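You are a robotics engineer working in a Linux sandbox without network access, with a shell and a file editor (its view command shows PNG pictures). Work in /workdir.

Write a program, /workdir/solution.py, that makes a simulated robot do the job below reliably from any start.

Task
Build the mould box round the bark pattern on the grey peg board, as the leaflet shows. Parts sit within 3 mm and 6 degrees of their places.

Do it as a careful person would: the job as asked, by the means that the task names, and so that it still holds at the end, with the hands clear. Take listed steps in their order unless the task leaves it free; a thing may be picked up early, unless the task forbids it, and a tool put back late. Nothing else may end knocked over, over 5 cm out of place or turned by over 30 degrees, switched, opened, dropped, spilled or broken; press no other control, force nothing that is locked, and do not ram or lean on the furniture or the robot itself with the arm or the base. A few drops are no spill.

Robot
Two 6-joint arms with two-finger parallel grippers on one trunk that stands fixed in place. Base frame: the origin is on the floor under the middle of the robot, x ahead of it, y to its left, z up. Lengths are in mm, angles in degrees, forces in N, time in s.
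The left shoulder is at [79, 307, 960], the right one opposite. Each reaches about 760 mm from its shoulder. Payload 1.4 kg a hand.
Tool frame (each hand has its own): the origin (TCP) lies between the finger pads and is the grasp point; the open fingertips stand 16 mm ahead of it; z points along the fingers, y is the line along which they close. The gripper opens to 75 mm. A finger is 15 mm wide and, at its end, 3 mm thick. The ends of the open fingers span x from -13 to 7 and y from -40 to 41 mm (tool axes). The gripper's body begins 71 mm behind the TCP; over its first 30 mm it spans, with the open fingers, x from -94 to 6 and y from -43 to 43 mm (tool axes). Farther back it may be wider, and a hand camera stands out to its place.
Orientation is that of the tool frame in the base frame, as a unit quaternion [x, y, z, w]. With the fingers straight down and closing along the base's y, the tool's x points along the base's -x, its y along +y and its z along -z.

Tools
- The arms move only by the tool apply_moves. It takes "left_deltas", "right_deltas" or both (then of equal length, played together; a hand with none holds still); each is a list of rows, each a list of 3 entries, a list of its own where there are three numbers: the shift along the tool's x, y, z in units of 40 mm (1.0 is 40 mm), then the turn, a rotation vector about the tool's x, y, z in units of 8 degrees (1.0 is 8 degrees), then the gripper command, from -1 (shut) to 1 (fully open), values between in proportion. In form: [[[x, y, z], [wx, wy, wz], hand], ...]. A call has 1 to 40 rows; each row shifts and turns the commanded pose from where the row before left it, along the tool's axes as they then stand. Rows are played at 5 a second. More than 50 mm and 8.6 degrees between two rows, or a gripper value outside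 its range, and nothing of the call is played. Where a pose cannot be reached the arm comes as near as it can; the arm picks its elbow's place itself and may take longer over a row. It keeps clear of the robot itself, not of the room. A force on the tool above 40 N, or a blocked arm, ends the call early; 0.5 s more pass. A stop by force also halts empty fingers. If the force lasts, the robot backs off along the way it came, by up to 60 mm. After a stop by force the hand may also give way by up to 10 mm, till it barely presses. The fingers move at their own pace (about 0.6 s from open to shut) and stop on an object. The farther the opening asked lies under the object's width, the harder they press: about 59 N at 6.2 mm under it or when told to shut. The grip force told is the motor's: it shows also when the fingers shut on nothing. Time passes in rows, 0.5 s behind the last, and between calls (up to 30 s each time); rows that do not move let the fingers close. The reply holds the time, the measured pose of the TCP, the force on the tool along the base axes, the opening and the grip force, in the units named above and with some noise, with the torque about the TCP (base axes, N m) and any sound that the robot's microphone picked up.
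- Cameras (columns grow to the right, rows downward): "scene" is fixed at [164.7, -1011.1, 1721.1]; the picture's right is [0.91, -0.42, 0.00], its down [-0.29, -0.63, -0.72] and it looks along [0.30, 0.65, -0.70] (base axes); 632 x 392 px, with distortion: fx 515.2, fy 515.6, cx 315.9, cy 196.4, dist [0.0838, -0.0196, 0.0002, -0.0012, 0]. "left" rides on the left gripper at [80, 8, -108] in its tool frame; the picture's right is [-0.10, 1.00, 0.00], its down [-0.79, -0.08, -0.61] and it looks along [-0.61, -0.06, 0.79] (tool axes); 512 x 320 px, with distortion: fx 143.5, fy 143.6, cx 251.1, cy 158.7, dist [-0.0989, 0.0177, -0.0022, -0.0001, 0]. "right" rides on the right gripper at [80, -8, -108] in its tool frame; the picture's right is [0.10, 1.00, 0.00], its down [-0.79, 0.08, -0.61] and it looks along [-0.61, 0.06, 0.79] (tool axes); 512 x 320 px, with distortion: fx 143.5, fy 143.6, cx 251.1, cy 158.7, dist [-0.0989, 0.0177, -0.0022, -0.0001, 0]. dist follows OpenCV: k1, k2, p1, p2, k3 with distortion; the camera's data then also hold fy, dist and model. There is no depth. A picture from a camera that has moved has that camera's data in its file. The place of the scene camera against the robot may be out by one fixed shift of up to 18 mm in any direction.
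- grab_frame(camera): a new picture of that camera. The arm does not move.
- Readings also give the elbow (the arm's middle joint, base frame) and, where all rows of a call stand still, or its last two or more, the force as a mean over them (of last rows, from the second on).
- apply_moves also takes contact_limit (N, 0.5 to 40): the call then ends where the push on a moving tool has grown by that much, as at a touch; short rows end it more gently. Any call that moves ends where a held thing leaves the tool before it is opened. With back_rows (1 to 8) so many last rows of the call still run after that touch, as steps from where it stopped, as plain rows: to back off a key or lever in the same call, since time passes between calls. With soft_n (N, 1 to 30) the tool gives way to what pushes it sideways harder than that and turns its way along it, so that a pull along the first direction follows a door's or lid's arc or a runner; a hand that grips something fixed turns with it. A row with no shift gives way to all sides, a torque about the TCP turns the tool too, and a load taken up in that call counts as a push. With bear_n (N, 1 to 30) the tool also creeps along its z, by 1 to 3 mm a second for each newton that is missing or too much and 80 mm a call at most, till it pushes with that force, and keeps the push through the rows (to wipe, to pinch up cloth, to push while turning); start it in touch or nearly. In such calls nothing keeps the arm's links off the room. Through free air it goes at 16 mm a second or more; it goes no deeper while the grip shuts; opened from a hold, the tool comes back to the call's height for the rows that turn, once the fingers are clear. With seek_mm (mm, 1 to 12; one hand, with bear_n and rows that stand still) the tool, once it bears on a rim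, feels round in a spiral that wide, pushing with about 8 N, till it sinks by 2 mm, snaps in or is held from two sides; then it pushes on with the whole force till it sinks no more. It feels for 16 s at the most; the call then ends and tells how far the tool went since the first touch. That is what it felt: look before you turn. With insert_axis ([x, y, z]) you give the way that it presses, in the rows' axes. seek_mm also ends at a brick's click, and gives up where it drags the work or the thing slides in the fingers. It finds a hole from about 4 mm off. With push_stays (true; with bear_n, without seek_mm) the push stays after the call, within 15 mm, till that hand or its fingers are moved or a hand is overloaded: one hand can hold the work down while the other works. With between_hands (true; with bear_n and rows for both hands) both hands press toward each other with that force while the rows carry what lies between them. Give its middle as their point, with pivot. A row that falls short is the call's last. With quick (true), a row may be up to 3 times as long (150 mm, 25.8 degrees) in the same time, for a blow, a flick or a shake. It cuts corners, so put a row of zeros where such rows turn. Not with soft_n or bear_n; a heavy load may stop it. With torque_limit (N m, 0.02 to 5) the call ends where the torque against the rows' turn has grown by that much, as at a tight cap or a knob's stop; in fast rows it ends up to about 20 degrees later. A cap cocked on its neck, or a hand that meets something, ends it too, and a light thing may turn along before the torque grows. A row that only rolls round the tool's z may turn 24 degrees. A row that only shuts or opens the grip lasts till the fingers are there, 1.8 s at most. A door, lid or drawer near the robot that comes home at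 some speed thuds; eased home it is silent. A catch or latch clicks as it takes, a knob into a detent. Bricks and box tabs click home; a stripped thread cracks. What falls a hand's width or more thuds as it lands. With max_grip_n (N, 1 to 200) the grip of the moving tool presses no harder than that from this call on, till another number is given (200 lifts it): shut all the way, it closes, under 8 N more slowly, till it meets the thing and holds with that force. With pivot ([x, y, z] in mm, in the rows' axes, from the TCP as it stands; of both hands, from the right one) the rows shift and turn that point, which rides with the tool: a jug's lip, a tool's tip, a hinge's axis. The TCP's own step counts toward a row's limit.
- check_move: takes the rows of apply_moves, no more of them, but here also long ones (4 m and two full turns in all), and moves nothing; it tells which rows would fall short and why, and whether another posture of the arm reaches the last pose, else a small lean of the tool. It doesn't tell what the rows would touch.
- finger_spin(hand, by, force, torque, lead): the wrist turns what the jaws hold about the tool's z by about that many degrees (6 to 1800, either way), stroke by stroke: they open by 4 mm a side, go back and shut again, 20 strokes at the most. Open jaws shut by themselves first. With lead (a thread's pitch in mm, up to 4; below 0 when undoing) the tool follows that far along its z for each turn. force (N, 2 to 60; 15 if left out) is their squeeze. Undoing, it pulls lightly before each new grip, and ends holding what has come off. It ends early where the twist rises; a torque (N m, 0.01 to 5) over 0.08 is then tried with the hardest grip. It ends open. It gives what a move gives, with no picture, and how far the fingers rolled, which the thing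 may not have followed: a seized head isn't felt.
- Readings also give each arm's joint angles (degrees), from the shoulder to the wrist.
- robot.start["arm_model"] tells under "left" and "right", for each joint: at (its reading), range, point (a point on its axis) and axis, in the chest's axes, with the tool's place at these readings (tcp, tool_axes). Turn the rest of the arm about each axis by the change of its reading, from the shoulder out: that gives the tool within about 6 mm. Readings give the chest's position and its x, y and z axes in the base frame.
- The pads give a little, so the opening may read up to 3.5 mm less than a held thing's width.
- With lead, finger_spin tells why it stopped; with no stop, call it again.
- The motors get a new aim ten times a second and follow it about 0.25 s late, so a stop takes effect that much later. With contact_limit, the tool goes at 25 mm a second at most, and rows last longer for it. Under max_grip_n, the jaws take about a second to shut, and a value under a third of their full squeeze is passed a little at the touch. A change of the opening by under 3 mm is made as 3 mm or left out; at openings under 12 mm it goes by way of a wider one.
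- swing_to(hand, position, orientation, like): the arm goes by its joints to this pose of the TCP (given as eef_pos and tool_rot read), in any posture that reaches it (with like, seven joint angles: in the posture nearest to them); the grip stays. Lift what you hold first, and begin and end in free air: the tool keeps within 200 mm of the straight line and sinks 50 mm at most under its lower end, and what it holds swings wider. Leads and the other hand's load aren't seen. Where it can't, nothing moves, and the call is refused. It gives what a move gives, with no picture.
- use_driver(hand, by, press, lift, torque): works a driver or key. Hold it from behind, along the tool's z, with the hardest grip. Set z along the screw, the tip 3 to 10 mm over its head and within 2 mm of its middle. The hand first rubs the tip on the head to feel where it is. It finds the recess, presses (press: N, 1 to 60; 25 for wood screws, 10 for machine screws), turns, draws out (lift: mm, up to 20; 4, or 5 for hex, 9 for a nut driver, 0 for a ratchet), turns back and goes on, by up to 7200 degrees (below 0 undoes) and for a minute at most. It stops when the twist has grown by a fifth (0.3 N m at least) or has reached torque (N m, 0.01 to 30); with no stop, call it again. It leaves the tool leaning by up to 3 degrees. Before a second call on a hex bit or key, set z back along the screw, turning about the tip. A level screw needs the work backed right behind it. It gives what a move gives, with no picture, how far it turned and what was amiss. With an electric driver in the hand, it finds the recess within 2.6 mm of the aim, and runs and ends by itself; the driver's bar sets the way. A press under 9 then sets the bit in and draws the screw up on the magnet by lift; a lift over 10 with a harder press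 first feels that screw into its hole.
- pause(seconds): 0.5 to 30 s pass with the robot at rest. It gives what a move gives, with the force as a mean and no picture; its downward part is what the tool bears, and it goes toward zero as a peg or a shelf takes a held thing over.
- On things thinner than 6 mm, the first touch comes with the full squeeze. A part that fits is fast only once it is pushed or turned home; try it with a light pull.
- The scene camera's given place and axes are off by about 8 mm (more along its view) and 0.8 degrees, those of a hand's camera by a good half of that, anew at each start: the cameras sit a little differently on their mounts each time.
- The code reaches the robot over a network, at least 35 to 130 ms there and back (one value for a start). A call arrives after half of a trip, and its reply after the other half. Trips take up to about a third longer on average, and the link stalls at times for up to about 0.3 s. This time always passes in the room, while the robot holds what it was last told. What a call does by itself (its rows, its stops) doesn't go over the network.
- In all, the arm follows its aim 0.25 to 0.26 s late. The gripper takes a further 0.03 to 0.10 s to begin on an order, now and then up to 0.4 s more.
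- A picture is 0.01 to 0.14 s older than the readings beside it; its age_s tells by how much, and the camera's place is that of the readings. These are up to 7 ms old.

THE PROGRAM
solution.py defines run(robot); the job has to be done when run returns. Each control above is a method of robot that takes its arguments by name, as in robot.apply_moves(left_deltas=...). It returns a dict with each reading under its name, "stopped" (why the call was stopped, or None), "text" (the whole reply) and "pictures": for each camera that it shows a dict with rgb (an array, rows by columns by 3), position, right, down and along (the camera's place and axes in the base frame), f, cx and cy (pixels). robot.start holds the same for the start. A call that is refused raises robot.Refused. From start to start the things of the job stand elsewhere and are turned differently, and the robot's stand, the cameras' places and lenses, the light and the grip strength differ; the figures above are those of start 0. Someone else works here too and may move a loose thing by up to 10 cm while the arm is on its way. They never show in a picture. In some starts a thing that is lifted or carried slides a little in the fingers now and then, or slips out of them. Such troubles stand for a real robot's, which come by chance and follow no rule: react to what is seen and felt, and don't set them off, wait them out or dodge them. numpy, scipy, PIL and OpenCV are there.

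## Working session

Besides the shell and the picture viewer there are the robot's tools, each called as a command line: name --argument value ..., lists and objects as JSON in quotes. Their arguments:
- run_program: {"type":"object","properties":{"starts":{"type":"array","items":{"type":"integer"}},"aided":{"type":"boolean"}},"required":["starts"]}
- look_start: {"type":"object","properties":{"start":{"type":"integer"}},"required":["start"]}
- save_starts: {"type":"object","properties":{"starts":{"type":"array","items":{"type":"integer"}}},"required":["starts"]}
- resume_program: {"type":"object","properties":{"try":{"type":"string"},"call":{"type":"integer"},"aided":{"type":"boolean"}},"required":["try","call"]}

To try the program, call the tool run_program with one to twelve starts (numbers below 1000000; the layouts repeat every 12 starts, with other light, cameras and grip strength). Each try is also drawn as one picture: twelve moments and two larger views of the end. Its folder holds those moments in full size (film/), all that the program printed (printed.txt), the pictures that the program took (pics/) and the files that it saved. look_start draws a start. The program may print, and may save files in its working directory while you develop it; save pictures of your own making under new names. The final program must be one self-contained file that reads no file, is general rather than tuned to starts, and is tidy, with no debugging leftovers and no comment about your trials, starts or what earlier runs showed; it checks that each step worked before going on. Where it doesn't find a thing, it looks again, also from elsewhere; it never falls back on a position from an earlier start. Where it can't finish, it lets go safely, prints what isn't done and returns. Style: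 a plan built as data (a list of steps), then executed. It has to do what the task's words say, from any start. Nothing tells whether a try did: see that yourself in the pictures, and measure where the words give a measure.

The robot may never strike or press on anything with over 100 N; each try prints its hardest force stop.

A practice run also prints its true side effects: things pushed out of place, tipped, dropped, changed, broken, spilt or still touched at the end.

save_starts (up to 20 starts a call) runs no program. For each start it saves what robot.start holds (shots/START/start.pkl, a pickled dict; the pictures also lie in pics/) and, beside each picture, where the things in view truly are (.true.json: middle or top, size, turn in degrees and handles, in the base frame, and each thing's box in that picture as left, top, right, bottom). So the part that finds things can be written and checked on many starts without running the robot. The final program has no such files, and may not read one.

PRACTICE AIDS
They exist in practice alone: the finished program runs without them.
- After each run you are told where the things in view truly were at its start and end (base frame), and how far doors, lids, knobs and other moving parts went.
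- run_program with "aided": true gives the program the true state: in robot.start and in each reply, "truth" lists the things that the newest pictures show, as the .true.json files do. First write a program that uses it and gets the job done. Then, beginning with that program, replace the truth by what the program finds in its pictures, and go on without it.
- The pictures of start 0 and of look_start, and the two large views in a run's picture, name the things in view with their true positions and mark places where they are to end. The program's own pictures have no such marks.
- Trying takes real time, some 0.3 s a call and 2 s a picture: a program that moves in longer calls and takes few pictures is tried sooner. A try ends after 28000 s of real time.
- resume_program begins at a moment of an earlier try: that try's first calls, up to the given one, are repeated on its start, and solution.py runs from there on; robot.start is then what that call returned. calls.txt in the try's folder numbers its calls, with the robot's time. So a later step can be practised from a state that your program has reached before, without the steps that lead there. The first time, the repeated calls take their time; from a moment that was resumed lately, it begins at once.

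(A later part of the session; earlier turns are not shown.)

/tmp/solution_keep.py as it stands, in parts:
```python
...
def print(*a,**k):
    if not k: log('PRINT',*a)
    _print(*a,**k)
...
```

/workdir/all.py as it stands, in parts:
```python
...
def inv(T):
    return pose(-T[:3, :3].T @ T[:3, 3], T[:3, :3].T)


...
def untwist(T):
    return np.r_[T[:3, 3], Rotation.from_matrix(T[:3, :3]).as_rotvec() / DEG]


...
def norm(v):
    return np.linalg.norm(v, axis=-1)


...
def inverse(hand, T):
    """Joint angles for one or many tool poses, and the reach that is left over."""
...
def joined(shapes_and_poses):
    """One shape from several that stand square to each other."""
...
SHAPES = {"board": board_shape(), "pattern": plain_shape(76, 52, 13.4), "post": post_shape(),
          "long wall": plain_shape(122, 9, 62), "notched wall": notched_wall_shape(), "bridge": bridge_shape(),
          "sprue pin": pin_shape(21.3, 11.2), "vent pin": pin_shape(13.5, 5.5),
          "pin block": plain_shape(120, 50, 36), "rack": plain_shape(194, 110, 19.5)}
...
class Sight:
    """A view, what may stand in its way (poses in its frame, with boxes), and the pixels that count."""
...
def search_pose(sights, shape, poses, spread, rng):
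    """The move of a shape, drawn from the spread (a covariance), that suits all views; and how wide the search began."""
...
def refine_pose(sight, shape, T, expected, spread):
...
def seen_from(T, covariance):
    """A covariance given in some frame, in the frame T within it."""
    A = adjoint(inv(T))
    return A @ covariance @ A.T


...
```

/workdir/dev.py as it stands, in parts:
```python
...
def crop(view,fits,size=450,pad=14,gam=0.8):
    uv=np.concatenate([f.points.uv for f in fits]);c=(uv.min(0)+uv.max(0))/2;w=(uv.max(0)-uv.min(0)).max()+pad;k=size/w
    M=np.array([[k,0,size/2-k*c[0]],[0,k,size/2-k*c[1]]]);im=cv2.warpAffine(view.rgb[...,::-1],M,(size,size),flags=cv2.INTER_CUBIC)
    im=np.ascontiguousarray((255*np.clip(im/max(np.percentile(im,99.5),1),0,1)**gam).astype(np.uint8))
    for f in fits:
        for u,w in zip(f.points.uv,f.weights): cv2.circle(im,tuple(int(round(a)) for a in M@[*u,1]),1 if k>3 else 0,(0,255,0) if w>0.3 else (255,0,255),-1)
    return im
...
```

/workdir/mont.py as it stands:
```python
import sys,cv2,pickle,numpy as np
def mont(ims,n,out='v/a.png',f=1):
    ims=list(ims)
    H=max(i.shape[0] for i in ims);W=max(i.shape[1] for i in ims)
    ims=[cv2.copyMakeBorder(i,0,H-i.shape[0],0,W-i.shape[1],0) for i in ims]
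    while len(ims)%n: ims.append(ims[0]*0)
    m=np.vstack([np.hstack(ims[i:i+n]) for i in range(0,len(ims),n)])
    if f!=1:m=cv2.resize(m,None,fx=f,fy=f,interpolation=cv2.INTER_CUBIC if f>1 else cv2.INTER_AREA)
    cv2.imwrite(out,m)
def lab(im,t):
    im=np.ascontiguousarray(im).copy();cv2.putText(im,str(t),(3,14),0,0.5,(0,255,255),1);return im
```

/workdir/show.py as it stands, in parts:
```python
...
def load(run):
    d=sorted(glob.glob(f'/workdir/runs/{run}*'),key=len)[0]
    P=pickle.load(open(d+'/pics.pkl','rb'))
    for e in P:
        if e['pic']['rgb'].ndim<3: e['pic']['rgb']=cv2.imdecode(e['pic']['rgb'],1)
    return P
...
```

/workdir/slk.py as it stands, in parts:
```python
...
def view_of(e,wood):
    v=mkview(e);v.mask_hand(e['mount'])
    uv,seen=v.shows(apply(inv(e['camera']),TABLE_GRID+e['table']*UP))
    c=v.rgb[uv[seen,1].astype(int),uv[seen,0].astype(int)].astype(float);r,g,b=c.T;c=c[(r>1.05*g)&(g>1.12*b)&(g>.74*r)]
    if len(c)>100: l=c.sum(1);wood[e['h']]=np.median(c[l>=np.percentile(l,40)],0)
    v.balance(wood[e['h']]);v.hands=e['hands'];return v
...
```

```bash
cd /workdir && cat x/dbg.py; cat rl.py; cat plan_test.py; cat show.py
```

```text
# ======== development only
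import pickle,time,traceback
np.set_printoptions(precision=1,suppress=True,linewidth=170)
KIND={'peg board':'board','corner post':'post','long mould wall':'long wall','notched mould wall':'notched wall','bark pattern':'pattern','wooden bridge':'bridge','sprue pin':'sprue pin','vent pin':'vent pin','pin block':'pin block','wall rack':'rack'}
class Tap:
    def __init__(s,r): s.r=r;s.start=r.start;s.Refused=r.Refused;s.n=0;s.pics=[];s.truth=None;s.last=None;s.clock=0
    def __getattr__(s,name):
        def f(**k):
            try: o=getattr(s.r,name)(**k);s.n+=1
            except s.Refused as e: log('   REFUSED',name,str(e)[:200]);raise
            if name=='grab_frame': s.truth=o.get('truth');s.pics.append((o['pictures'][k['camera']],s.truth,s.n))
            else:
                s.last=o;s.clock=o.get('clock',0)
                x=[l for l in o['text'].split('\n') if 'sound' in l or 'heard' in l or 'click' in l or 'thud' in l or 'short' in l]
                if x or o['stopped']: log('   !!',o['stopped'],x)
            return o
        return f
TAP=None;LOGF=open('debug.txt','w');PICS=[];T0=time.time()
def log(*a): print('[%d %ds]'%(TAP.n,TAP.clock),*a,file=LOGF,flush=True)
_print=print
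def print(*a,**k):
    if not k: log('PRINT',*a)
    _print(*a,**k)
def wrap(cls,name,before=None,after=None):
    f=getattr(cls,name)
    def g(s,*a,**k):
        if before: before(s,*a,**k)
        r=f(s,*a,**k)
        if after: after(s,r,*a,**k)
        return r
    setattr(cls,name,g)
def short(t): return t.kind.replace(' wall','W').replace(' pin','')+str(t.slot.start//6-18)
def show(T): return '%s yaw %.0f tilt %.0f'%(T[:3,3],heading(T[:3,0]),angle_between(T[:3,2],UP))
FITS={}
def _keep(thing,fits,slack):
    for v,r in fits.items(): FITS[v,thing]=(r.support,slack,len(r.points),r.points.uv.astype(np.float16),r.weights>0.3)
wrap(Eyes,'fits',after=lambda s,r,views,thing,move=EYE,slack=0.0:not slack and _keep(thing,r,0))
wrap(Eyes,'accept',after=lambda s,r,thing,fits,slack=0.0:r and _keep(thing,fits,slack))
def _photo(s,views,arms):
    FITS.clear()
    for v,(pic,truth,n) in zip(views,TAP.pics[-len(views):]):
        p=dict(pic);p['rgb']=cv2.imencode('.png',p['rgb'])[1];v.index=len(PICS)
        PICS.append(dict(h=v.arm.hand,pic=p,joints=v.joints,lag=v.lag,opening=v.opening,truth=truth,call=n,load=v.arm.load and v.arm.load.kind,hands=v.hands))
    TAP.pics.clear()
wrap(Eyes,'photograph',after=_photo)
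def _look(s,r,arms,*a,**k):
    w=s.world;vs=s.views[-len(arms):]
    for v in vs:
        e=PICS[v.index];e['fits']=[(t.kind,)+f for (u,t),f in FITS.items() if u is v];e['world']=[(t.kind,w.relative(t,v)[0],t.lost) for t in w.things];e['camera']=w.pose(v);e['table']=w.table;e['mount']=w.mount(v.arm.hand)
    def one(t,ok):
        F=[FITS.get((v,t)) for v in vs];sl=max([f[1] for f in F if f]+[0])
        if any(F) and (ok is False or sl or t in a and len(a)<5 or t.held): return '%s%s:%s%s '%({True:'',False:'*',None:'?'}[ok],short(t),','.join('%.2f'%f[0] if f else '-' for f in F),'/s%d'%sl if sl else '')
        return ''
    L=[t for t in w.things if t.held];tail=''
    T=[t for v in vs for t in PICS[v.index]['truth'] or []]
    if L and T:
        c=[t for t in T if KIND.get(t['name'])==L[0].kind];b=[t for t in T if t['name']=='peg board']
        if c and b:
            t=min(c,key=lambda t:norm(np.array(t['centre'])-w.pose(L[0])[:3,3]));B=pose([*b[0]['centre'][:2],740],rz(b[0]['yaw']));E=w.relative(L[0],w.of_kind('board')[0])[0]
            if abs(wrapped(b[0]['yaw']-heading(w.pose(w.things[0])[:3,0])))>90: B=B@pose(turn=rz(180))
            tail='err %s tilt %.0f/%.0f'%(apply(E,L[0].shape.middle)-apply(inv(B),t['centre']),angle_between(E[:3,2],UP),t['tilt'])
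    log('  pic',vs[0].index,vs[0].arm.hand[0],''.join(one(t,ok) for t,ok in r.items()),('inhand %s'%untwist(L[0].local@GRASP[0])) if L else '',tail)
wrap(Eyes,'look',after=_look)
GRASP=[EYE]
def pitch(tl): return np.degrees(np.arctan2(-tl[2,0],-tl[2,2]))
def _pick(s,m):
    G=m.grasp;GRASP[0]=G
    log('PICK',short(m.thing),m.arm.hand,show(s.world.pose(m.thing)),'pitch %.0f>%.0f'%(pitch(s.world.pose(m.thing)@G),pitch(m.target@G)),'tcp',G[:3,3],'cost %.1f'%m.cost,'->',show(m.target),'seat' if m.seats else 'stage')
wrap(Builder,'grasp',before=_pick)
wrap(Planner,'berth',after=lambda s,r,b,w:log('BERTH',show(s.world.pose(b)),'->',show(r)))
wrap(Planner,'onward',after=lambda s,m,*a:log('ONWARD',m.cost,m.target is not None and show(m.target),m.seats))
wrap(Builder,'grasp',after=lambda s,r,m:log('  hold',m.arm.opening,untwist(s.world.relative(m.thing,m.arm)[0]@m.grasp)))
wrap(Builder,'expect',after=lambda s,r,*t:s.drags and log('    board',show(s.world.pose(s.board)),'tool',show(s.traffic.worker.tool),[(x['centre'],x['yaw'],x['tilt']) for x in TAP.truth or [] if x['name']=='peg board']))
def _settle(s,r,goal,point=(0,0,0),**k): log('  settled',apply(s.tool,point)-apply(goal,point),'rot',untwist(inv(goal)@s.tool)[3:],'STRAINED' if s.strained else '')
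wrap(Arm,'settle',after=_settle)
wrap(Arm,'swing',after=lambda s,r,*a:s.strained and log('  SWING STRAINED',s.lag))
wrap(Traffic,'watch',after=lambda s,r,tools:log('  watch',s.watcher and (s.watcher.tool[:3,3],'%.0f'%norm((s.watcher.tool@camera_mount(s.watcher.hand)-tools[0])[:3,3]))))
def _fasten(s,t,seat,play): log('  SEATED',short(t),untwist(inv(seat)@s.relative(t,t.parent)[0]))
wrap(World,'fasten',before=_fasten)
def _line(s,r,goal,**k):
    if k.get('learn') is False: log('  pressed',s.tool[:3,3]-goal[:3,3],'lag',s.lag,'F',TAP.last[s.hand+'_force'],'open',s.opening)
wrap(Arm,'line',after=_line)
def _cands(s,r,views,thing,size,poses,lift,*a):
    if len(PICS)>14: log('   cands',thing.kind,np.array(size),lift,' | '.join('%.2f %.2f %s'%(c.score,c.merit,show(c.pose)) for c in sorted(r,key=lambda c:-c.rank)[:2]))
wrap(Finder,'candidates',after=_cands)
def _adopt(s,r,views,t,T):
    log('ADOPT',short(t),show(s.world.pose(t)))
    if len(PICS)>14:
        c=[x for e in PICS[-3:] for x in e['truth'] or [] if KIND.get(x['name'])==t.kind]
        if c: log('      truth',{k:v for k,v in min(c,key=lambda x:norm(np.array(x['centre'])-T[:3,3])).items() if k in('centre','yaw','tilt')},'est centre',apply(s.world.pose(t),t.shape.middle))
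wrap(Finder,'adopt',after=_adopt)
def _vote(s,r,t,f):
    if t.votes[1:].max()>0.3 or not t.votes.any(): log('   votes',short(t),t.votes)
wrap(Eyes,'vote',after=_vote)
_run=run
def run(robot):
    global TAP
    TAP=Tap(robot)
    try: _run(TAP)
    except Exception: print(traceback.format_exc()[-900:])
    log('END real %.0f'%(time.time()-T0),len(PICS),'pics');pickle.dump(PICS,open('pics.pkl','wb'))
"""planning on random layouts: rl.py first last | rl.py r N.. (real layouts)"""
from plan_test import *
def random_world(seed):
    rng=np.random.default_rng(seed);w=World();U=rng.uniform;ty=U(-22,8)
    def add(k,T): w.add(k);w.put(w.things[-1],T,[1]*6)
    def place(k,f,reach=720):
        for _ in range(3000):
            x,y,yaw=f();T=pose([x,y,740],rz(yaw));sh=SHAPES[k]
            P=apply(T,sh.skin)*[1,1,0]+[0,0,748]
            if min(norm((T[:3,3]-shoulder(h))[:2]) for h in SIDE)>reach or P[:,0].min()<250: continue
            if all(distance(P,w.pose(b),b.shape.bulk[None]+[[0,0,-30],[0,0,0]]).min()>19 and distance(apply(w.pose(b),b.shape.skin)*[1,1,0]+[0,0,748],T,sh.bulk[None]).min()>19 for b in w.things): add(k,T);return T
        raise Failure()
    def rack():
        a=U(-22,3);r=U(495,535);return 60+r*np.cos(a*DEG),300+r*np.sin(a*DEG),90+ty+U(-15,10)
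    R=place('rack',rack)
    place('board',lambda:(U(350,630),U(-180,40),ty+90*rng.integers(2)+U(-15,25)))
    for k,x in zip(['notched wall','long wall']*2,(-75,-25,25,75)): add(k,R@pose([x,0,6],rz(90)))
    K=place('pin block',lambda:(U(380,545),U(-450,-120),-90+U(-30,20)));add('vent pin',K@pose([30,0,5]))
    place('pattern',lambda:(U(340,545),U(-100,350),U(0,180)),490)
    place('bridge',lambda:(U(280,670),U(-480,0),90*rng.integers(2)+ty+U(-10,15)),650)
    for _ in range(4): place('post',lambda:(U(260,760),U(-530,0),U(0,360)))
    place('sprue pin',lambda:(U(320,700),U(-520,-20),0),660)
    return w
def full(w,x0=300):
    arms=[PArm(w,h) for h in SIDE];B=w.of_kind('board')[0];out=[];pl=lambda:Planner(w,arms,lambda P:P[:,0]>x0)
    pit=lambda tl:np.degrees(np.arctan2(-tl[2,0],-tl[2,2]))
    T=w.pose(B);b=pl().berth(B,[(k,[T@x for x in sts]) for k,(bs,sts) in SEATS.items() if bs=='board']);ok=True
    if differs(T,b,4,2):
        for _ in range(5):
            p=pl();P,bar=p.swept(B,b)
            if not bar: break
            m=p.clear_away(bar,P[::9])
            if m is NO_MOVE: out.append('CLEARFAIL');ok=False;break
            out.append('~%s/%.0f'%(m.thing.kind[:3],m.cost));w.put(m.thing,m.target,[1]*6)
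        m=pl().handle(B,b);out.append('drag(%.0f,%.0f,%.0f)/%.0f'%(*(b-T)[:2,3],untwist(inv(T)@b)[5],m.cost));ok&=m is not NO_MOVE
        w.put(B,b,[1]*6)
    for kind,(bs,sts) in SEATS.items():
        base=w.of_kind(bs)[0];seats=[w.pose(base)@x for x in sts]
        for n in range(4*len(seats)+3):
            p=pl();things=[t for t in w.of_kind(kind) if t.parent is None]
            if not things or not seats: break
            m=p.next_move(things,seats);pre=''
            if m is NO_MOVE: m=p.make_way(things,seats);pre='~'
            if m is NO_MOVE:
                f=p.without(p.loose_parts())
                out.append('%s FAIL(%s|%s)'%(kind,[len(f.takes(t)) for t in things],[len(f.leaves(things[0],s)) for s in seats]));ok=False
                for t,x in zip(things,seats): w.put(t,x,[1]*6,base);t.seat=t.local
                break
            out.append('%s%s%s%s%.0f/%.0f'%(pre,m.thing.kind[:1+2*len(pre)],m.arm.hand[0].upper(),'' if m.seats else '*%.0f>'%pit(w.pose(m.thing)@m.grasp),pit(m.target@m.grasp),m.cost))
            w.put(m.thing,m.target,[1]*6,base if m.seats else None)
            if m.seats: m.thing.seat=m.thing.local
            seats=[x for x in seats if not m.seats or norm(apply(x,m.thing.shape.middle)-apply(m.target,m.thing.shape.middle))>5]
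        else: ok=False;out.append('LOOP')
    return ok,out
def world_for(a):
    if a[0]=='r': return tw(int(a[1:]))
    for k in range(9):
        try: return random_world(int(a)+1000*k)
        except Failure: pass
if __name__=='__main__':
    for a in sys.argv[1:]:
        t0=time.time();w=world_for(a);T=w.pose(w.of_kind('board')[0]);ok,out=full(w)
        print(a,'ok' if ok else 'BAD','(%.0f,%.0f,%.0f)'%(*T[:2,3],heading(T[:3,0])),' '.join(out),'%.0fs'%(time.time()-t0),flush=True)
from dev import *
class PArm(Arm):
    def __init__(s,w,h): s.world,s.hand,s.load,s.setbacks=w,h,None,[]
def tw(s):
    w=World()
    def add(k,T): w.add(k);w.put(w.things[-1],T,[1]*6)
    for t in alltruth(s): add(KIND[t['name']],truth_pose(t))
    if not w.of_kind('rack'):
        P=[w.pose(t) for t in w.of_kind('long wall','notched wall')];add('rack',pose([*np.mean([p[:2,3] for p in P],0),740],P[0][:3,:3]@rz(90)))
    if not w.of_kind('pin block'): add('pin block',w.pose(w.of_kind('vent pin')[0])@pose([-30,0,-5]))
    return w
def simulate(w,steps=None,x0=300):
    arms=[PArm(w,h) for h in SIDE];B=w.of_kind('board')[0];out=[];ok=True
    for kind,(bs,sts) in SEATS.items():
        st=Thing(kind,None);base=w.of_kind(bs)[0];seats=[w.pose(base)@x for x in sts]
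        for n in range(4*len(seats)+1):
            p=Planner(w,arms,lambda P:P[:,0]>x0);things=[t for t in w.of_kind(st.kind) if t.parent is None]
            if not things or not seats: break
            m=p.next_move(things,seats)
            if m is NO_MOVE:
                out.append(st.kind+' FAIL');ok=False
                for t,x in zip(things,seats): w.put(t,x,[1]*6,base)
                break
            pit=lambda tl:np.degrees(np.arctan2(-tl[2,0],-tl[2,2]))
            out.append('%s%s%s%.0f,z%.0f/%.0f'%(st.kind[0],m.arm.hand[0].upper(),'' if m.seats else '*%.0f>'%pit(w.pose(m.thing)@m.grasp),pit(m.target@m.grasp),m.grasp[2,3],m.cost))
            w.put(m.thing,m.target,[1]*6,base if m.seats else None);seats=[x for x in seats if not m.seats or norm(apply(x,m.thing.shape.middle)-apply(m.target,m.thing.shape.middle))>5]
        else: ok=False;out.append('LOOP')
    return ok,out
if __name__=='__main__':
  for s in map(int,sys.argv[1:] or range(12)):
    t0=time.time();print(s,' '.join(simulate(tw(s))[1]),'%.0fs'%(time.time()-t0),flush=True)
"""show.py RUN i[:kind[:n]] ... : pictures of a run with the logged fits"""
from dev import *
def load(run):
    d=sorted(glob.glob(f'/workdir/runs/{run}*'),key=len)[0]
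    P=pickle.load(open(d+'/pics.pkl','rb'))
    for e in P:
        if e['pic']['rgb'].ndim<3: e['pic']['rgb']=cv2.imdecode(e['pic']['rgb'],1)
    return P
def mkview(e):
    a=FakeArm(e['h']);a.joints,a.lag,a.opening,a.load=e['joints'],e['lag'],e['opening'],None
    return View(e['pic'],a)
def zoom(e,c,w,size=480,dots=True,gam=.8,model=False):
    k=size/w;M=np.array([[k,0,size/2-k*c[0]],[0,k,size/2-k*c[1]]]);im=cv2.warpAffine(e['pic']['rgb'][...,::-1].astype(np.float32),M,(size,size),flags=cv2.INTER_CUBIC)
    im=np.ascontiguousarray((255*np.clip(im/max(np.percentile(im,99.5),1),0,1)**gam).astype(np.uint8))
    if dots:
        for f in e.get('fits',[]):
            for u,ok in zip(f[4].astype(float),f[5]): cv2.circle(im,tuple(int(round(a)) for a in M@[*u,1]),1 if k>3 else 0,(0,255,0) if ok else (255,0,255),-1)
    return im
def full(e,k=1.25):
    im=cv2.resize(e['pic']['rgb'][...,::-1],None,fx=k,fy=k,interpolation=cv2.INTER_CUBIC).astype(np.float32)
    im=np.ascontiguousarray((255*np.clip(im/max(np.percentile(im,99.5),1),0,1)**.8).astype(np.uint8))
    for f in e.get('fits',[]):
        for u,ok in zip(f[4].astype(float),f[5]): cv2.circle(im,tuple(int(round(a)) for a in (u+.5)*k-.5),0,(0,255,0) if ok else (255,0,255),-1)
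    return im
if __name__=='__main__':
    P=load(sys.argv[1]);ims=[]
    for a in sys.argv[2:]:
        a=a.split(':');e=P[int(a[0])]
        if len(a)==1: ims.append(lab(full(e),a[0]));continue
        if a[1][0].isdigit():
            x,y,w=map(float,a[1].split(','));ims+=[lab(zoom(e,(x,y),w,420,d),a[0]) for d in ((0,1) if len(a)==2 else (int(a[2]),))];continue
        fs=[f for f in e['fits'] if f[0].startswith(a[1])];fs.sort(key=lambda f:-f[3]);f=fs[int(a[2]) if len(a)>2 else 0];uv=f[4].astype(float)
        ims+=[lab(zoom(e,(uv.min(0)+uv.max(0))/2,(uv.max(0)-uv.min(0)).max()+24,420,d),'%s %.2f'%(a[0],f[1])) for d in (0,1)]
    mont(ims,2 if max(i.shape[1] for i in ims)>500 else 4 if len(ims)>3 else len(ims))
```

```bash
cd /workdir && export OMP_NUM_THREADS=1 OPENBLAS_NUM_THREADS=1; grep -n "pic 8[0-9] \|PICK\|PRINT\|!!" runs/022_start38/debug.txt | sed -n 1,60p | cut -c1-200; python3 show.py 022_start38 83 84 85 86
```

```text
30:[62 75s] PICK board0 left [525.6  38.5 738.2] yaw -4 tilt 0 pitch 25>25 tcp [67.5 50.  42.4] cost 3.8 -> [487.5  60.5 738.2] yaw 9 tilt 0 stage
75:[113 158s] PICK board0 left [491.2  59.6 739.7] yaw 10 tilt 0 pitch 30>30 tcp [ 67.  -50.   42.2] cost 3.0 -> [487.5  60.5 738.2] yaw 9 tilt 0 stage
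123:[165 205s] PICK pattern6 left [403.9 201.8 741.2] yaw -30 tilt 1 pitch 16>15 tcp [-4.1  0.  21.5] cost 1.9 -> [489.1  59.4 762.7] yaw 10 tilt 0 seat
144:[216 263s] PICK post11 right [ 435.9 -272.8  740. ] yaw 6 tilt 0 pitch 40>40 tcp [ 0.  0. 36.] cost 4.4 -> [566.6  22.  762. ] yaw 100 tilt 0 seat
158:[263 336s] PICK post10 right [ 569. -118.  741.] yaw 34 tilt 1 pitch 25>25 tcp [ 0.  0. 36.] cost 2.0 -> [428.4  -1.2 763.1] yaw 10 tilt 0 seat
172:[308 398s] PICK post9 left [ 441.5 -217.   740.6] yaw 78 tilt 0 pitch 55>55 tcp [ 0.  0. 57.] cost 8.9 -> [549.6 120.2 762.6] yaw -170 tilt 0 seat
180:[338 451s]   pic 80 l board0:0.85,0.81 post9:0.71,0.73  inhand [-0.3 -0.1 -0.7  0.3 -0.2 -0.7] err [0.6 0.6 0.8] tilt 1/1
184:[348 462s]   pic 82 l board0:0.94,0.87 post9:0.67,0.66   
186:[348 462s] PICK post12 right [ 690.4 -116.   741.3] yaw -29 tilt 0 pitch 65>65 tcp [ 0.  -5.4 59.5] cost 13.1 -> [411.4  97.2 762.9] yaw -80 tilt 0 seat
188:[357 479s]   pic 84 r *board0:0.20 *post12:0.25 *post9:0.48 *post11:0.25   
189:[357 479s] PRINT Trying again: the post is not where it was.
190:[362 491s]   pic 85 r   
191:[366 495s]   pic 86 r   
192:[370 501s]   pic 87 r   
200:[370 501s] PRINT Stopping: no hand has a way to go on.
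201:[372 516s] PRINT Not done: set the four posts on their pegs; slide the notched walls into the grooves; slide the long walls into the grooves; lay the bridge in the notches; put the sprue pin in th
```

View /workdir/v/a.png

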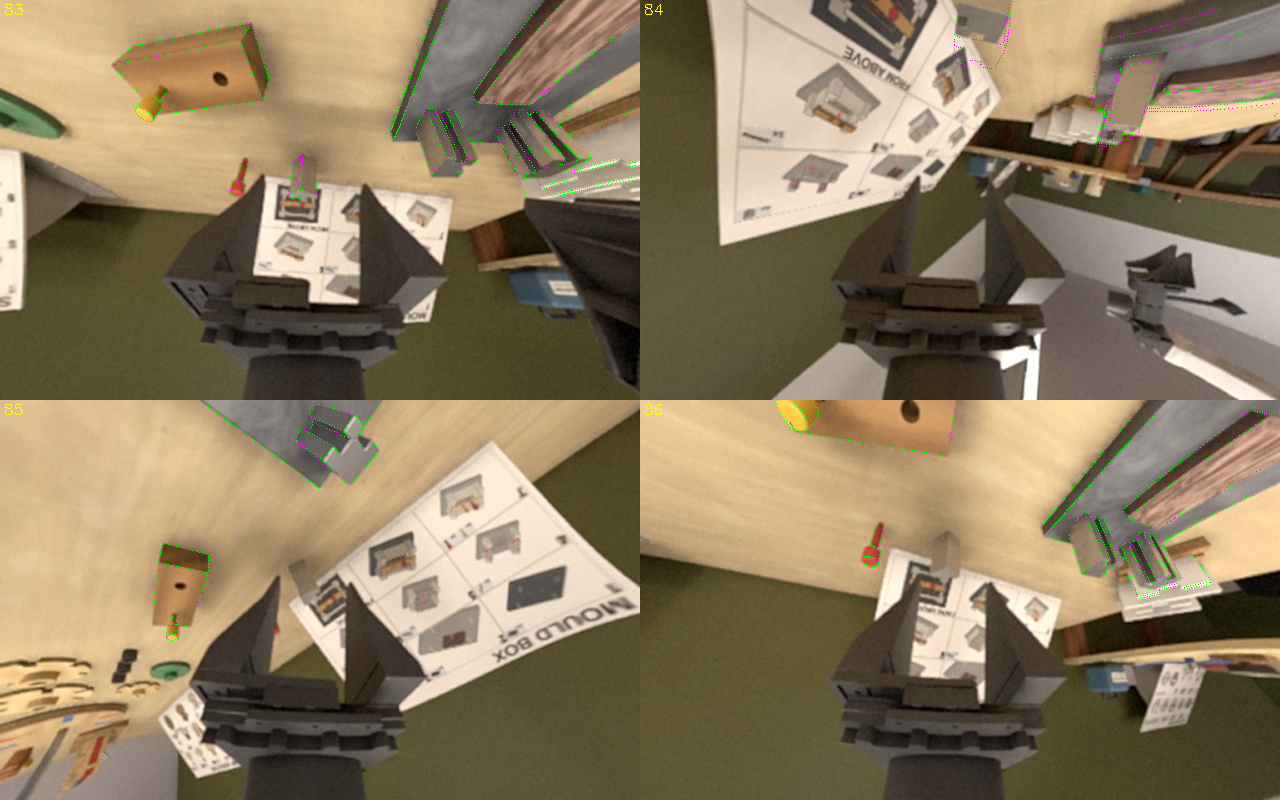

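```bash
cd /workdir && export OMP_NUM_THREADS=1 OPENBLAS_NUM_THREADS=1; cat dev.py slk.py | head -80; sed -n 184,200p runs/022_start38/debug.txt | cut -c1-220; sed -n 345,362p runs/022_start38/calls.txt | cut -c1-200
```

```text
import sys,glob,pickle,time,json
exec(compile(''.join(open(f).read() for f in sorted(glob.glob('/workdir/src/*.py'))),'/workdir/all.py','exec'));open('/workdir/all.py','w').write(''.join(open(f).read() for f in sorted(glob.glob('/workdir/src/*.py'))))
from mont import mont,lab
np.set_printoptions(precision=2,suppress=True,linewidth=170)
KIND={'peg board':'board','corner post':'post','long mould wall':'long wall','notched mould wall':'notched wall','bark pattern':'pattern','wooden bridge':'bridge','sprue pin':'sprue pin','vent pin':'vent pin','pin block':'pin block','wall rack':'rack'}
def canon(h,j):
    m=-SIDE[h];return np.array([m*j[0],j[1],j[3],j[4],m*(j[5]-90),m*j[6]])
class FakeArm:
    def __init__(s,h):s.hand=h
    def set(s,r,cmd=None):
        h=s.hand;s.joints=0.5*canon(h,r[h+'_joint angles'])+0.5*inverse(h,pose(r[h+'_eef_pos'],Rotation.from_quat(r[h+'_tool_rot']).as_matrix()))[0]
        s.lag=np.zeros(6) if cmd is None else inverse(h,pose(*cmd))[0]-s.joints;s.opening=r[h+'_gripper_width'];return s
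def truth_pose(t): return pose([t['centre'][0],t['centre'][1],t['foot_top_z'][0]],rz(t['yaw']))
def crop(view,fits,size=450,pad=14,gam=0.8):
    uv=np.concatenate([f.points.uv for f in fits]);c=(uv.min(0)+uv.max(0))/2;w=(uv.max(0)-uv.min(0)).max()+pad;k=size/w
    M=np.array([[k,0,size/2-k*c[0]],[0,k,size/2-k*c[1]]]);im=cv2.warpAffine(view.rgb[...,::-1],M,(size,size),flags=cv2.INTER_CUBIC)
    im=np.ascontiguousarray((255*np.clip(im/max(np.percentile(im,99.5),1),0,1)**gam).astype(np.uint8))
    for f in fits:
        for u,w in zip(f.points.uv,f.weights): cv2.circle(im,tuple(int(round(a)) for a in M@[*u,1]),1 if k>3 else 0,(0,255,0) if w>0.3 else (255,0,255),-1)
    return im
def truths(L):
    out={}
    for e in L:
        for t in e['truth'] or []:
            if t['name'] in KIND: out.setdefault((t['name'],tuple(np.round(np.array(t['centre'])/15))),t)
    return list(out.values())
def table_wood(w,v):
    g=np.stack(np.meshgrid(np.arange(380,700,8.),np.arange(-480,250,8.),[0.]),-1).reshape(-1,3)
    P=apply(w.relative(None,v)[0],g);uv,ok=v.shows(P)
    c=sample(v.rgb,uv[ok][None])[0];wt=1/norm(P[ok])**2
    k=(c[:,0]>1.08*c[:,1])&(c[:,1]>1.15*c[:,2])&(c[:,1]>0.72*c[:,0])
    c=c[k];l=c.sum(1);return np.median(c[l>np.percentile(l,40)],0)
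def plot(series,w=520,h=200,lim=None,title=''):
    im=np.full((h,w,3),255,np.uint8);allv=np.concatenate([np.asarray(s,float) for s in series]);lo,hi=lim or (allv.min(),allv.max())
    Y=lambda v:int(h-8-(v-lo)/(hi-lo+1e-9)*(h-16))
    if lo<0<hi: cv2.line(im,(0,Y(0)),(w,Y(0)),(180,180,180),1)
    for s,c in zip(series,[(200,0,0),(0,0,220),(0,150,0),(150,0,150),(0,150,150),(0,0,0)]):
        P=np.array([[int(4+i*(w-8)/max(len(s)-1,1)),Y(v)] for i,v in enumerate(s)],np.int32);cv2.polylines(im,[P],False,c,1,cv2.LINE_AA)
    cv2.putText(im,'%s [%.2f,%.2f]'%(title,lo,hi),(3,12),0,0.4,(0,0,0),1);cv2.rectangle(im,(0,0),(w-1,h-1),(0,0,0));return im
def alltruth(s):
    T=truths([{'truth':json.load(open(f))['things']} for k in (s%12,s%12+12) for f in glob.glob(f'/workdir/shots/{k}/pics/*.true.json')]);U=[]
    for t in T:
        if not any(u['name']==t['name'] and norm(np.array(u['centre'])-t['centre'])<12 for u in U):U.append(t)
    return U
def truth_world(s):
    w=World()
    for t in alltruth(s): w.add(KIND[t['name']],truth_pose(t),[1]*6)
    if not w.of_kind('rack'):
        P=[w.pose(t) for t in w.of_kind('long wall','notched wall')];w.add('rack',pose([*np.mean([p[:2,3] for p in P],0),740],P[0][:3,:3]@rz(90)),[1]*6)
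    if not w.of_kind('pin block'):
        P=w.pose(w.of_kind('vent pin')[0]);w.add('pin block',P@pose([-30,0,-5]),[1]*6)
    return w
from show import *
import re
def view_of(e,wood):
    v=mkview(e);v.mask_hand(e['mount'])
    uv,seen=v.shows(apply(inv(e['camera']),TABLE_GRID+e['table']*UP))
    c=v.rgb[uv[seen,1].astype(int),uv[seen,0].astype(int)].astype(float);r,g,b=c.T;c=c[(r>1.05*g)&(g>1.12*b)&(g>.74*r)]
    if len(c)>100: l=c.sum(1);wood[e['h']]=np.median(c[l>=np.percentile(l,40)],0)
    v.balance(wood[e['h']]);v.hands=e['hands'];return v
def cases(run,step=1):
    P=load(run);wood={};lines={int(m[1]):l for l in open(glob.glob(f'runs/{run}')[0]+'/debug.txt') if (m:=re.search(r'pic (\d+) ',l))}
    for i,e in enumerate(P):
        if 'world' not in e: continue
        v=view_of(e,wood)
        if i<14 or i%step or re.search(r'/s(9|20)|\*board',lines[i]): continue
        for m in re.finditer(r' ([*?]?)([a-zA-Z ]+?)(\d+):([0-9.]+)',lines[i].split(e['h'])[1]):
            k=int(m[3])
            if m[1]=='*' or k==0: continue
            kind,T,lost=e['world'][k];held='inhand' in lines[i] and (e['load']==kind or e['load'] is None)
            tool=inv(e['mount']) if e['load'] else (e['hands'][0][0])
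            held=held and norm((inv(tool)@T@pose(SHAPES[kind].middle))[:3,3])<70
            if 'wall' in kind and e['load']==kind: continue
            yield i,e,v,k,kind,T,held,tool
if __name__=='__main__':
    rng=np.random.default_rng(int(sys.argv[1]));out=[]
    for run in sys.argv[2:]:
        for i,e,v,k,kind,T,held,tool in cases(run):
            sh=SHAPES[kind];bl=v.hands+[(X,SHAPES[kk].boxes) for j,(kk,X,l) in enumerate(e['world']) if j!=k and not l]
            sight=Sight(v,bl,v.free_between if held and e['load'] else None)
[348 462s]   pic 82 l board0:0.94,0.87 post9:0.67,0.66   
[348 462s]   SEATED post9 [-0.4  0.2  0.5  0.2  0.1  0.3]
[348 462s] PICK post12 right [ 690.4 -116.   741.3] yaw -29 tilt 0 pitch 65>65 tcp [ 0.  -5.4 59.5] cost 13.1 -> [411.4  97.2 762.9] yaw -80 tilt 0 seat
[355 478s]   SWING STRAINED [ 0.  -1.7  2.5 -2.8 -0.7 -0.2]
[357 479s]   pic 84 r *board0:0.20 *post12:0.25 *post9:0.48 *post11:0.25   
[357 479s] PRINT Trying again: the post is not where it was.
[362 491s]   pic 85 r   
[366 495s]   pic 86 r   
[370 501s]   pic 87 r   
[370 501s]    cands post [30. 30. 66.] 0.0 1.20 0.48 [ 692.  -113.8  740.5] yaw -30 tilt 0 | 0.85 0.18 [695.1 -80.6 741.1] yaw -32 tilt 0
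[370 501s]    cands post [30. 30. 66.] 0 1.20 0.48 [ 691.5 -114.6  740.6] yaw -29 tilt 1 | 0.85 0.17 [686.5 -74.6 745.9] yaw -122 tilt 9
[370 501s]    cands post [30. 30. 66.] 20 0.79 0.30 [ 792.  -215.6  824.9] yaw 84 tilt 165 | 0.77 0.29 [ 648.6 -123.3  765.5] yaw -28 tilt 4
[370 501s]    cands post [66. 30. 30.] 0 1.00 0.28 [740.1  55.7 747.7] yaw -8 tilt 85 | 1.02 0.24 [ 807.1 -164.9  759.9] yaw 109 tilt 95
[370 501s]    cands post [66. 30. 30.] 20 0.99 0.30 [ 731.5 -187.9  761.2] yaw -144 tilt 77 | 0.97 0.24 [466.2 -15.9 779.1] yaw -100 tilt 92
[370 501s] ADOPT post12 [ 692.8 -114.6  741.3] yaw -29 tilt 0
[370 501s]       truth {'centre': [686.0, -115.0, 773.0], 'yaw': -30.0, 'tilt': 0} est centre [ 692.7 -114.5  774.3]
[370 501s] PRINT Stopping: no hand has a way to go on.
345 461.5 s apply_moves
346 462.6 s pause
347 462.7 s grab_frame
348 462.8 s grab_frame
349 468.4 s apply_moves
350 469.2 s swing_to
351 470.0 s apply_moves
352 473.0 s apply_moves
353 473.8 s swing_to
354 477.8 s apply_moves
355 478.6 s swing_to
356 479.6 s pause
357 479.9 s grab_frame
358 484.5 s apply_moves
359 489.1 s apply_moves
360 489.9 s swing_to
361 491.0 s pause
362 491.1 s grab_frame
```

```bash
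cd /workdir && export OMP_NUM_THREADS=1 OPENBLAS_NUM_THREADS=1; cat > t84.py <<'E'
from slk import *
P=load('022_start38');wood={}
for i in range(70,85): v=view_of(P[i],wood)
e=P[84];print(e['joints'],e['lag'],e['camera'],e['camera']@inv(e['mount']))
for t in e['truth']: print(t['name'],t['centre'],t.get('size'),t.get('yaw'))
W=e['world'];B=W[0][1]
grp=[(SHAPES[k],inv(B)@T) for k,T,l in W if k in('board','pattern') or k=='post' and norm((inv(B)@T)[:2,3])<100]
sh=joined(grp)
sp=seen_from(B,np.diag(np.square([6,6,6,3,3,3])))
best=None
for s in range(12):
    mv,_=search_pose([Sight(v,[])],sh,[B],sp,np.random.default_rng(s))
    f=refine_pose(Sight(v,[]),sh,B@mv,B,sp)
    if f and (best is None or f.support>best.support): best=f
print(best.support,len(best.points))
cam=e['camera']@B@inv(best.pose);print('camera change (own frame)',untwist(inv(e['camera'])@cam),'world shift',cam[:3,3]-e['camera'][:3,3])
tool0,tool1=e['camera']@inv(e['mount']),cam@inv(e['mount']);print('tool',untwist(inv(tool0)@tool1),inverse('right',tool1)[0]-inverse('right',tool0)[0])
cv2.imwrite('v/a.png',crop(v,[best],700))
E
python3 t84.py
```

```text
[  6.31  74.35  25.65  30.85 -49.15 -30.79] [-0.   -1.78  2.23 -1.81 -0.7  -0.21] [[  -0.89   -0.22    0.41  636.96]
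 [   0.44   -0.16    0.88 -226.65]
 [  -0.12    0.96    0.24  874.02]
 [   0.      0.      0.      1.  ]] [[  -0.17   -0.87    0.46  688.96]
 [  -0.36    0.48    0.8  -115.24]
 [  -0.92   -0.03   -0.4   903.75]
 [   0.      0.      0.      1.  ]]
peg board [487.0, 60.0, 762.0] [210.0, 170.0, 44.0] -170.0
corner post [426.0, -1.0, 795.0] [30.0, 30.0, 66.0] 10.0
corner post [548.0, 121.0, 795.0] [30.0, 30.0, 66.0] -170.0
corner post [564.0, 22.0, 795.0] [30.0, 30.0, 66.0] 99.0
corner post [686.0, -115.0, 773.0] [30.0, 30.0, 66.0] -30.0
long mould wall [628.0, 363.0, 777.0] [122.0, 9.0, 62.0] -24.0
notched mould wall [607.0, 317.0, 777.0] [82.0, 9.0, 62.0] -24.0
long mould wall [586.0, 272.0, 777.0] [122.0, 9.0, 62.0] -24.0
notched mould wall [566.0, 226.0, 777.0] [82.0, 9.0, 62.0] -24.0
bark pattern [487.0, 60.0, 771.0] [76.0, 52.0, 18.0] 9.0
wooden bridge [354.0, -262.0, 750.0] [164.0, 24.0, 20.0] 67.0
sprue pin [693.0, -214.0, 774.0] [22.0, 22.0, 68.0] 131.0
vent pin [550.0, -252.0, 779.0] [14.0, 14.0, 68.0] -79.0
mould box leaflet [845.0, 8.0, 873.0] [420.0, 193.0, 265.0] -93.0
pin block [544.0, -222.0, 758.0] [120.0, 50.0, 36.0] -79.0
silicone beaker [416.0, 640.0, 918.0] [57.0, 57.0, 80.0] -90.0
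0.6193544402318941 572
camera change (own frame) [-0.73 11.81  1.45 -1.08  0.39 -2.01] world shift [-1.31 -0.95 11.81]
tool [-12.03   1.4   -7.53   0.8   -1.17  -1.83] [-0.03 -3.47  4.65 -3.24  0.08 -0.32]
```

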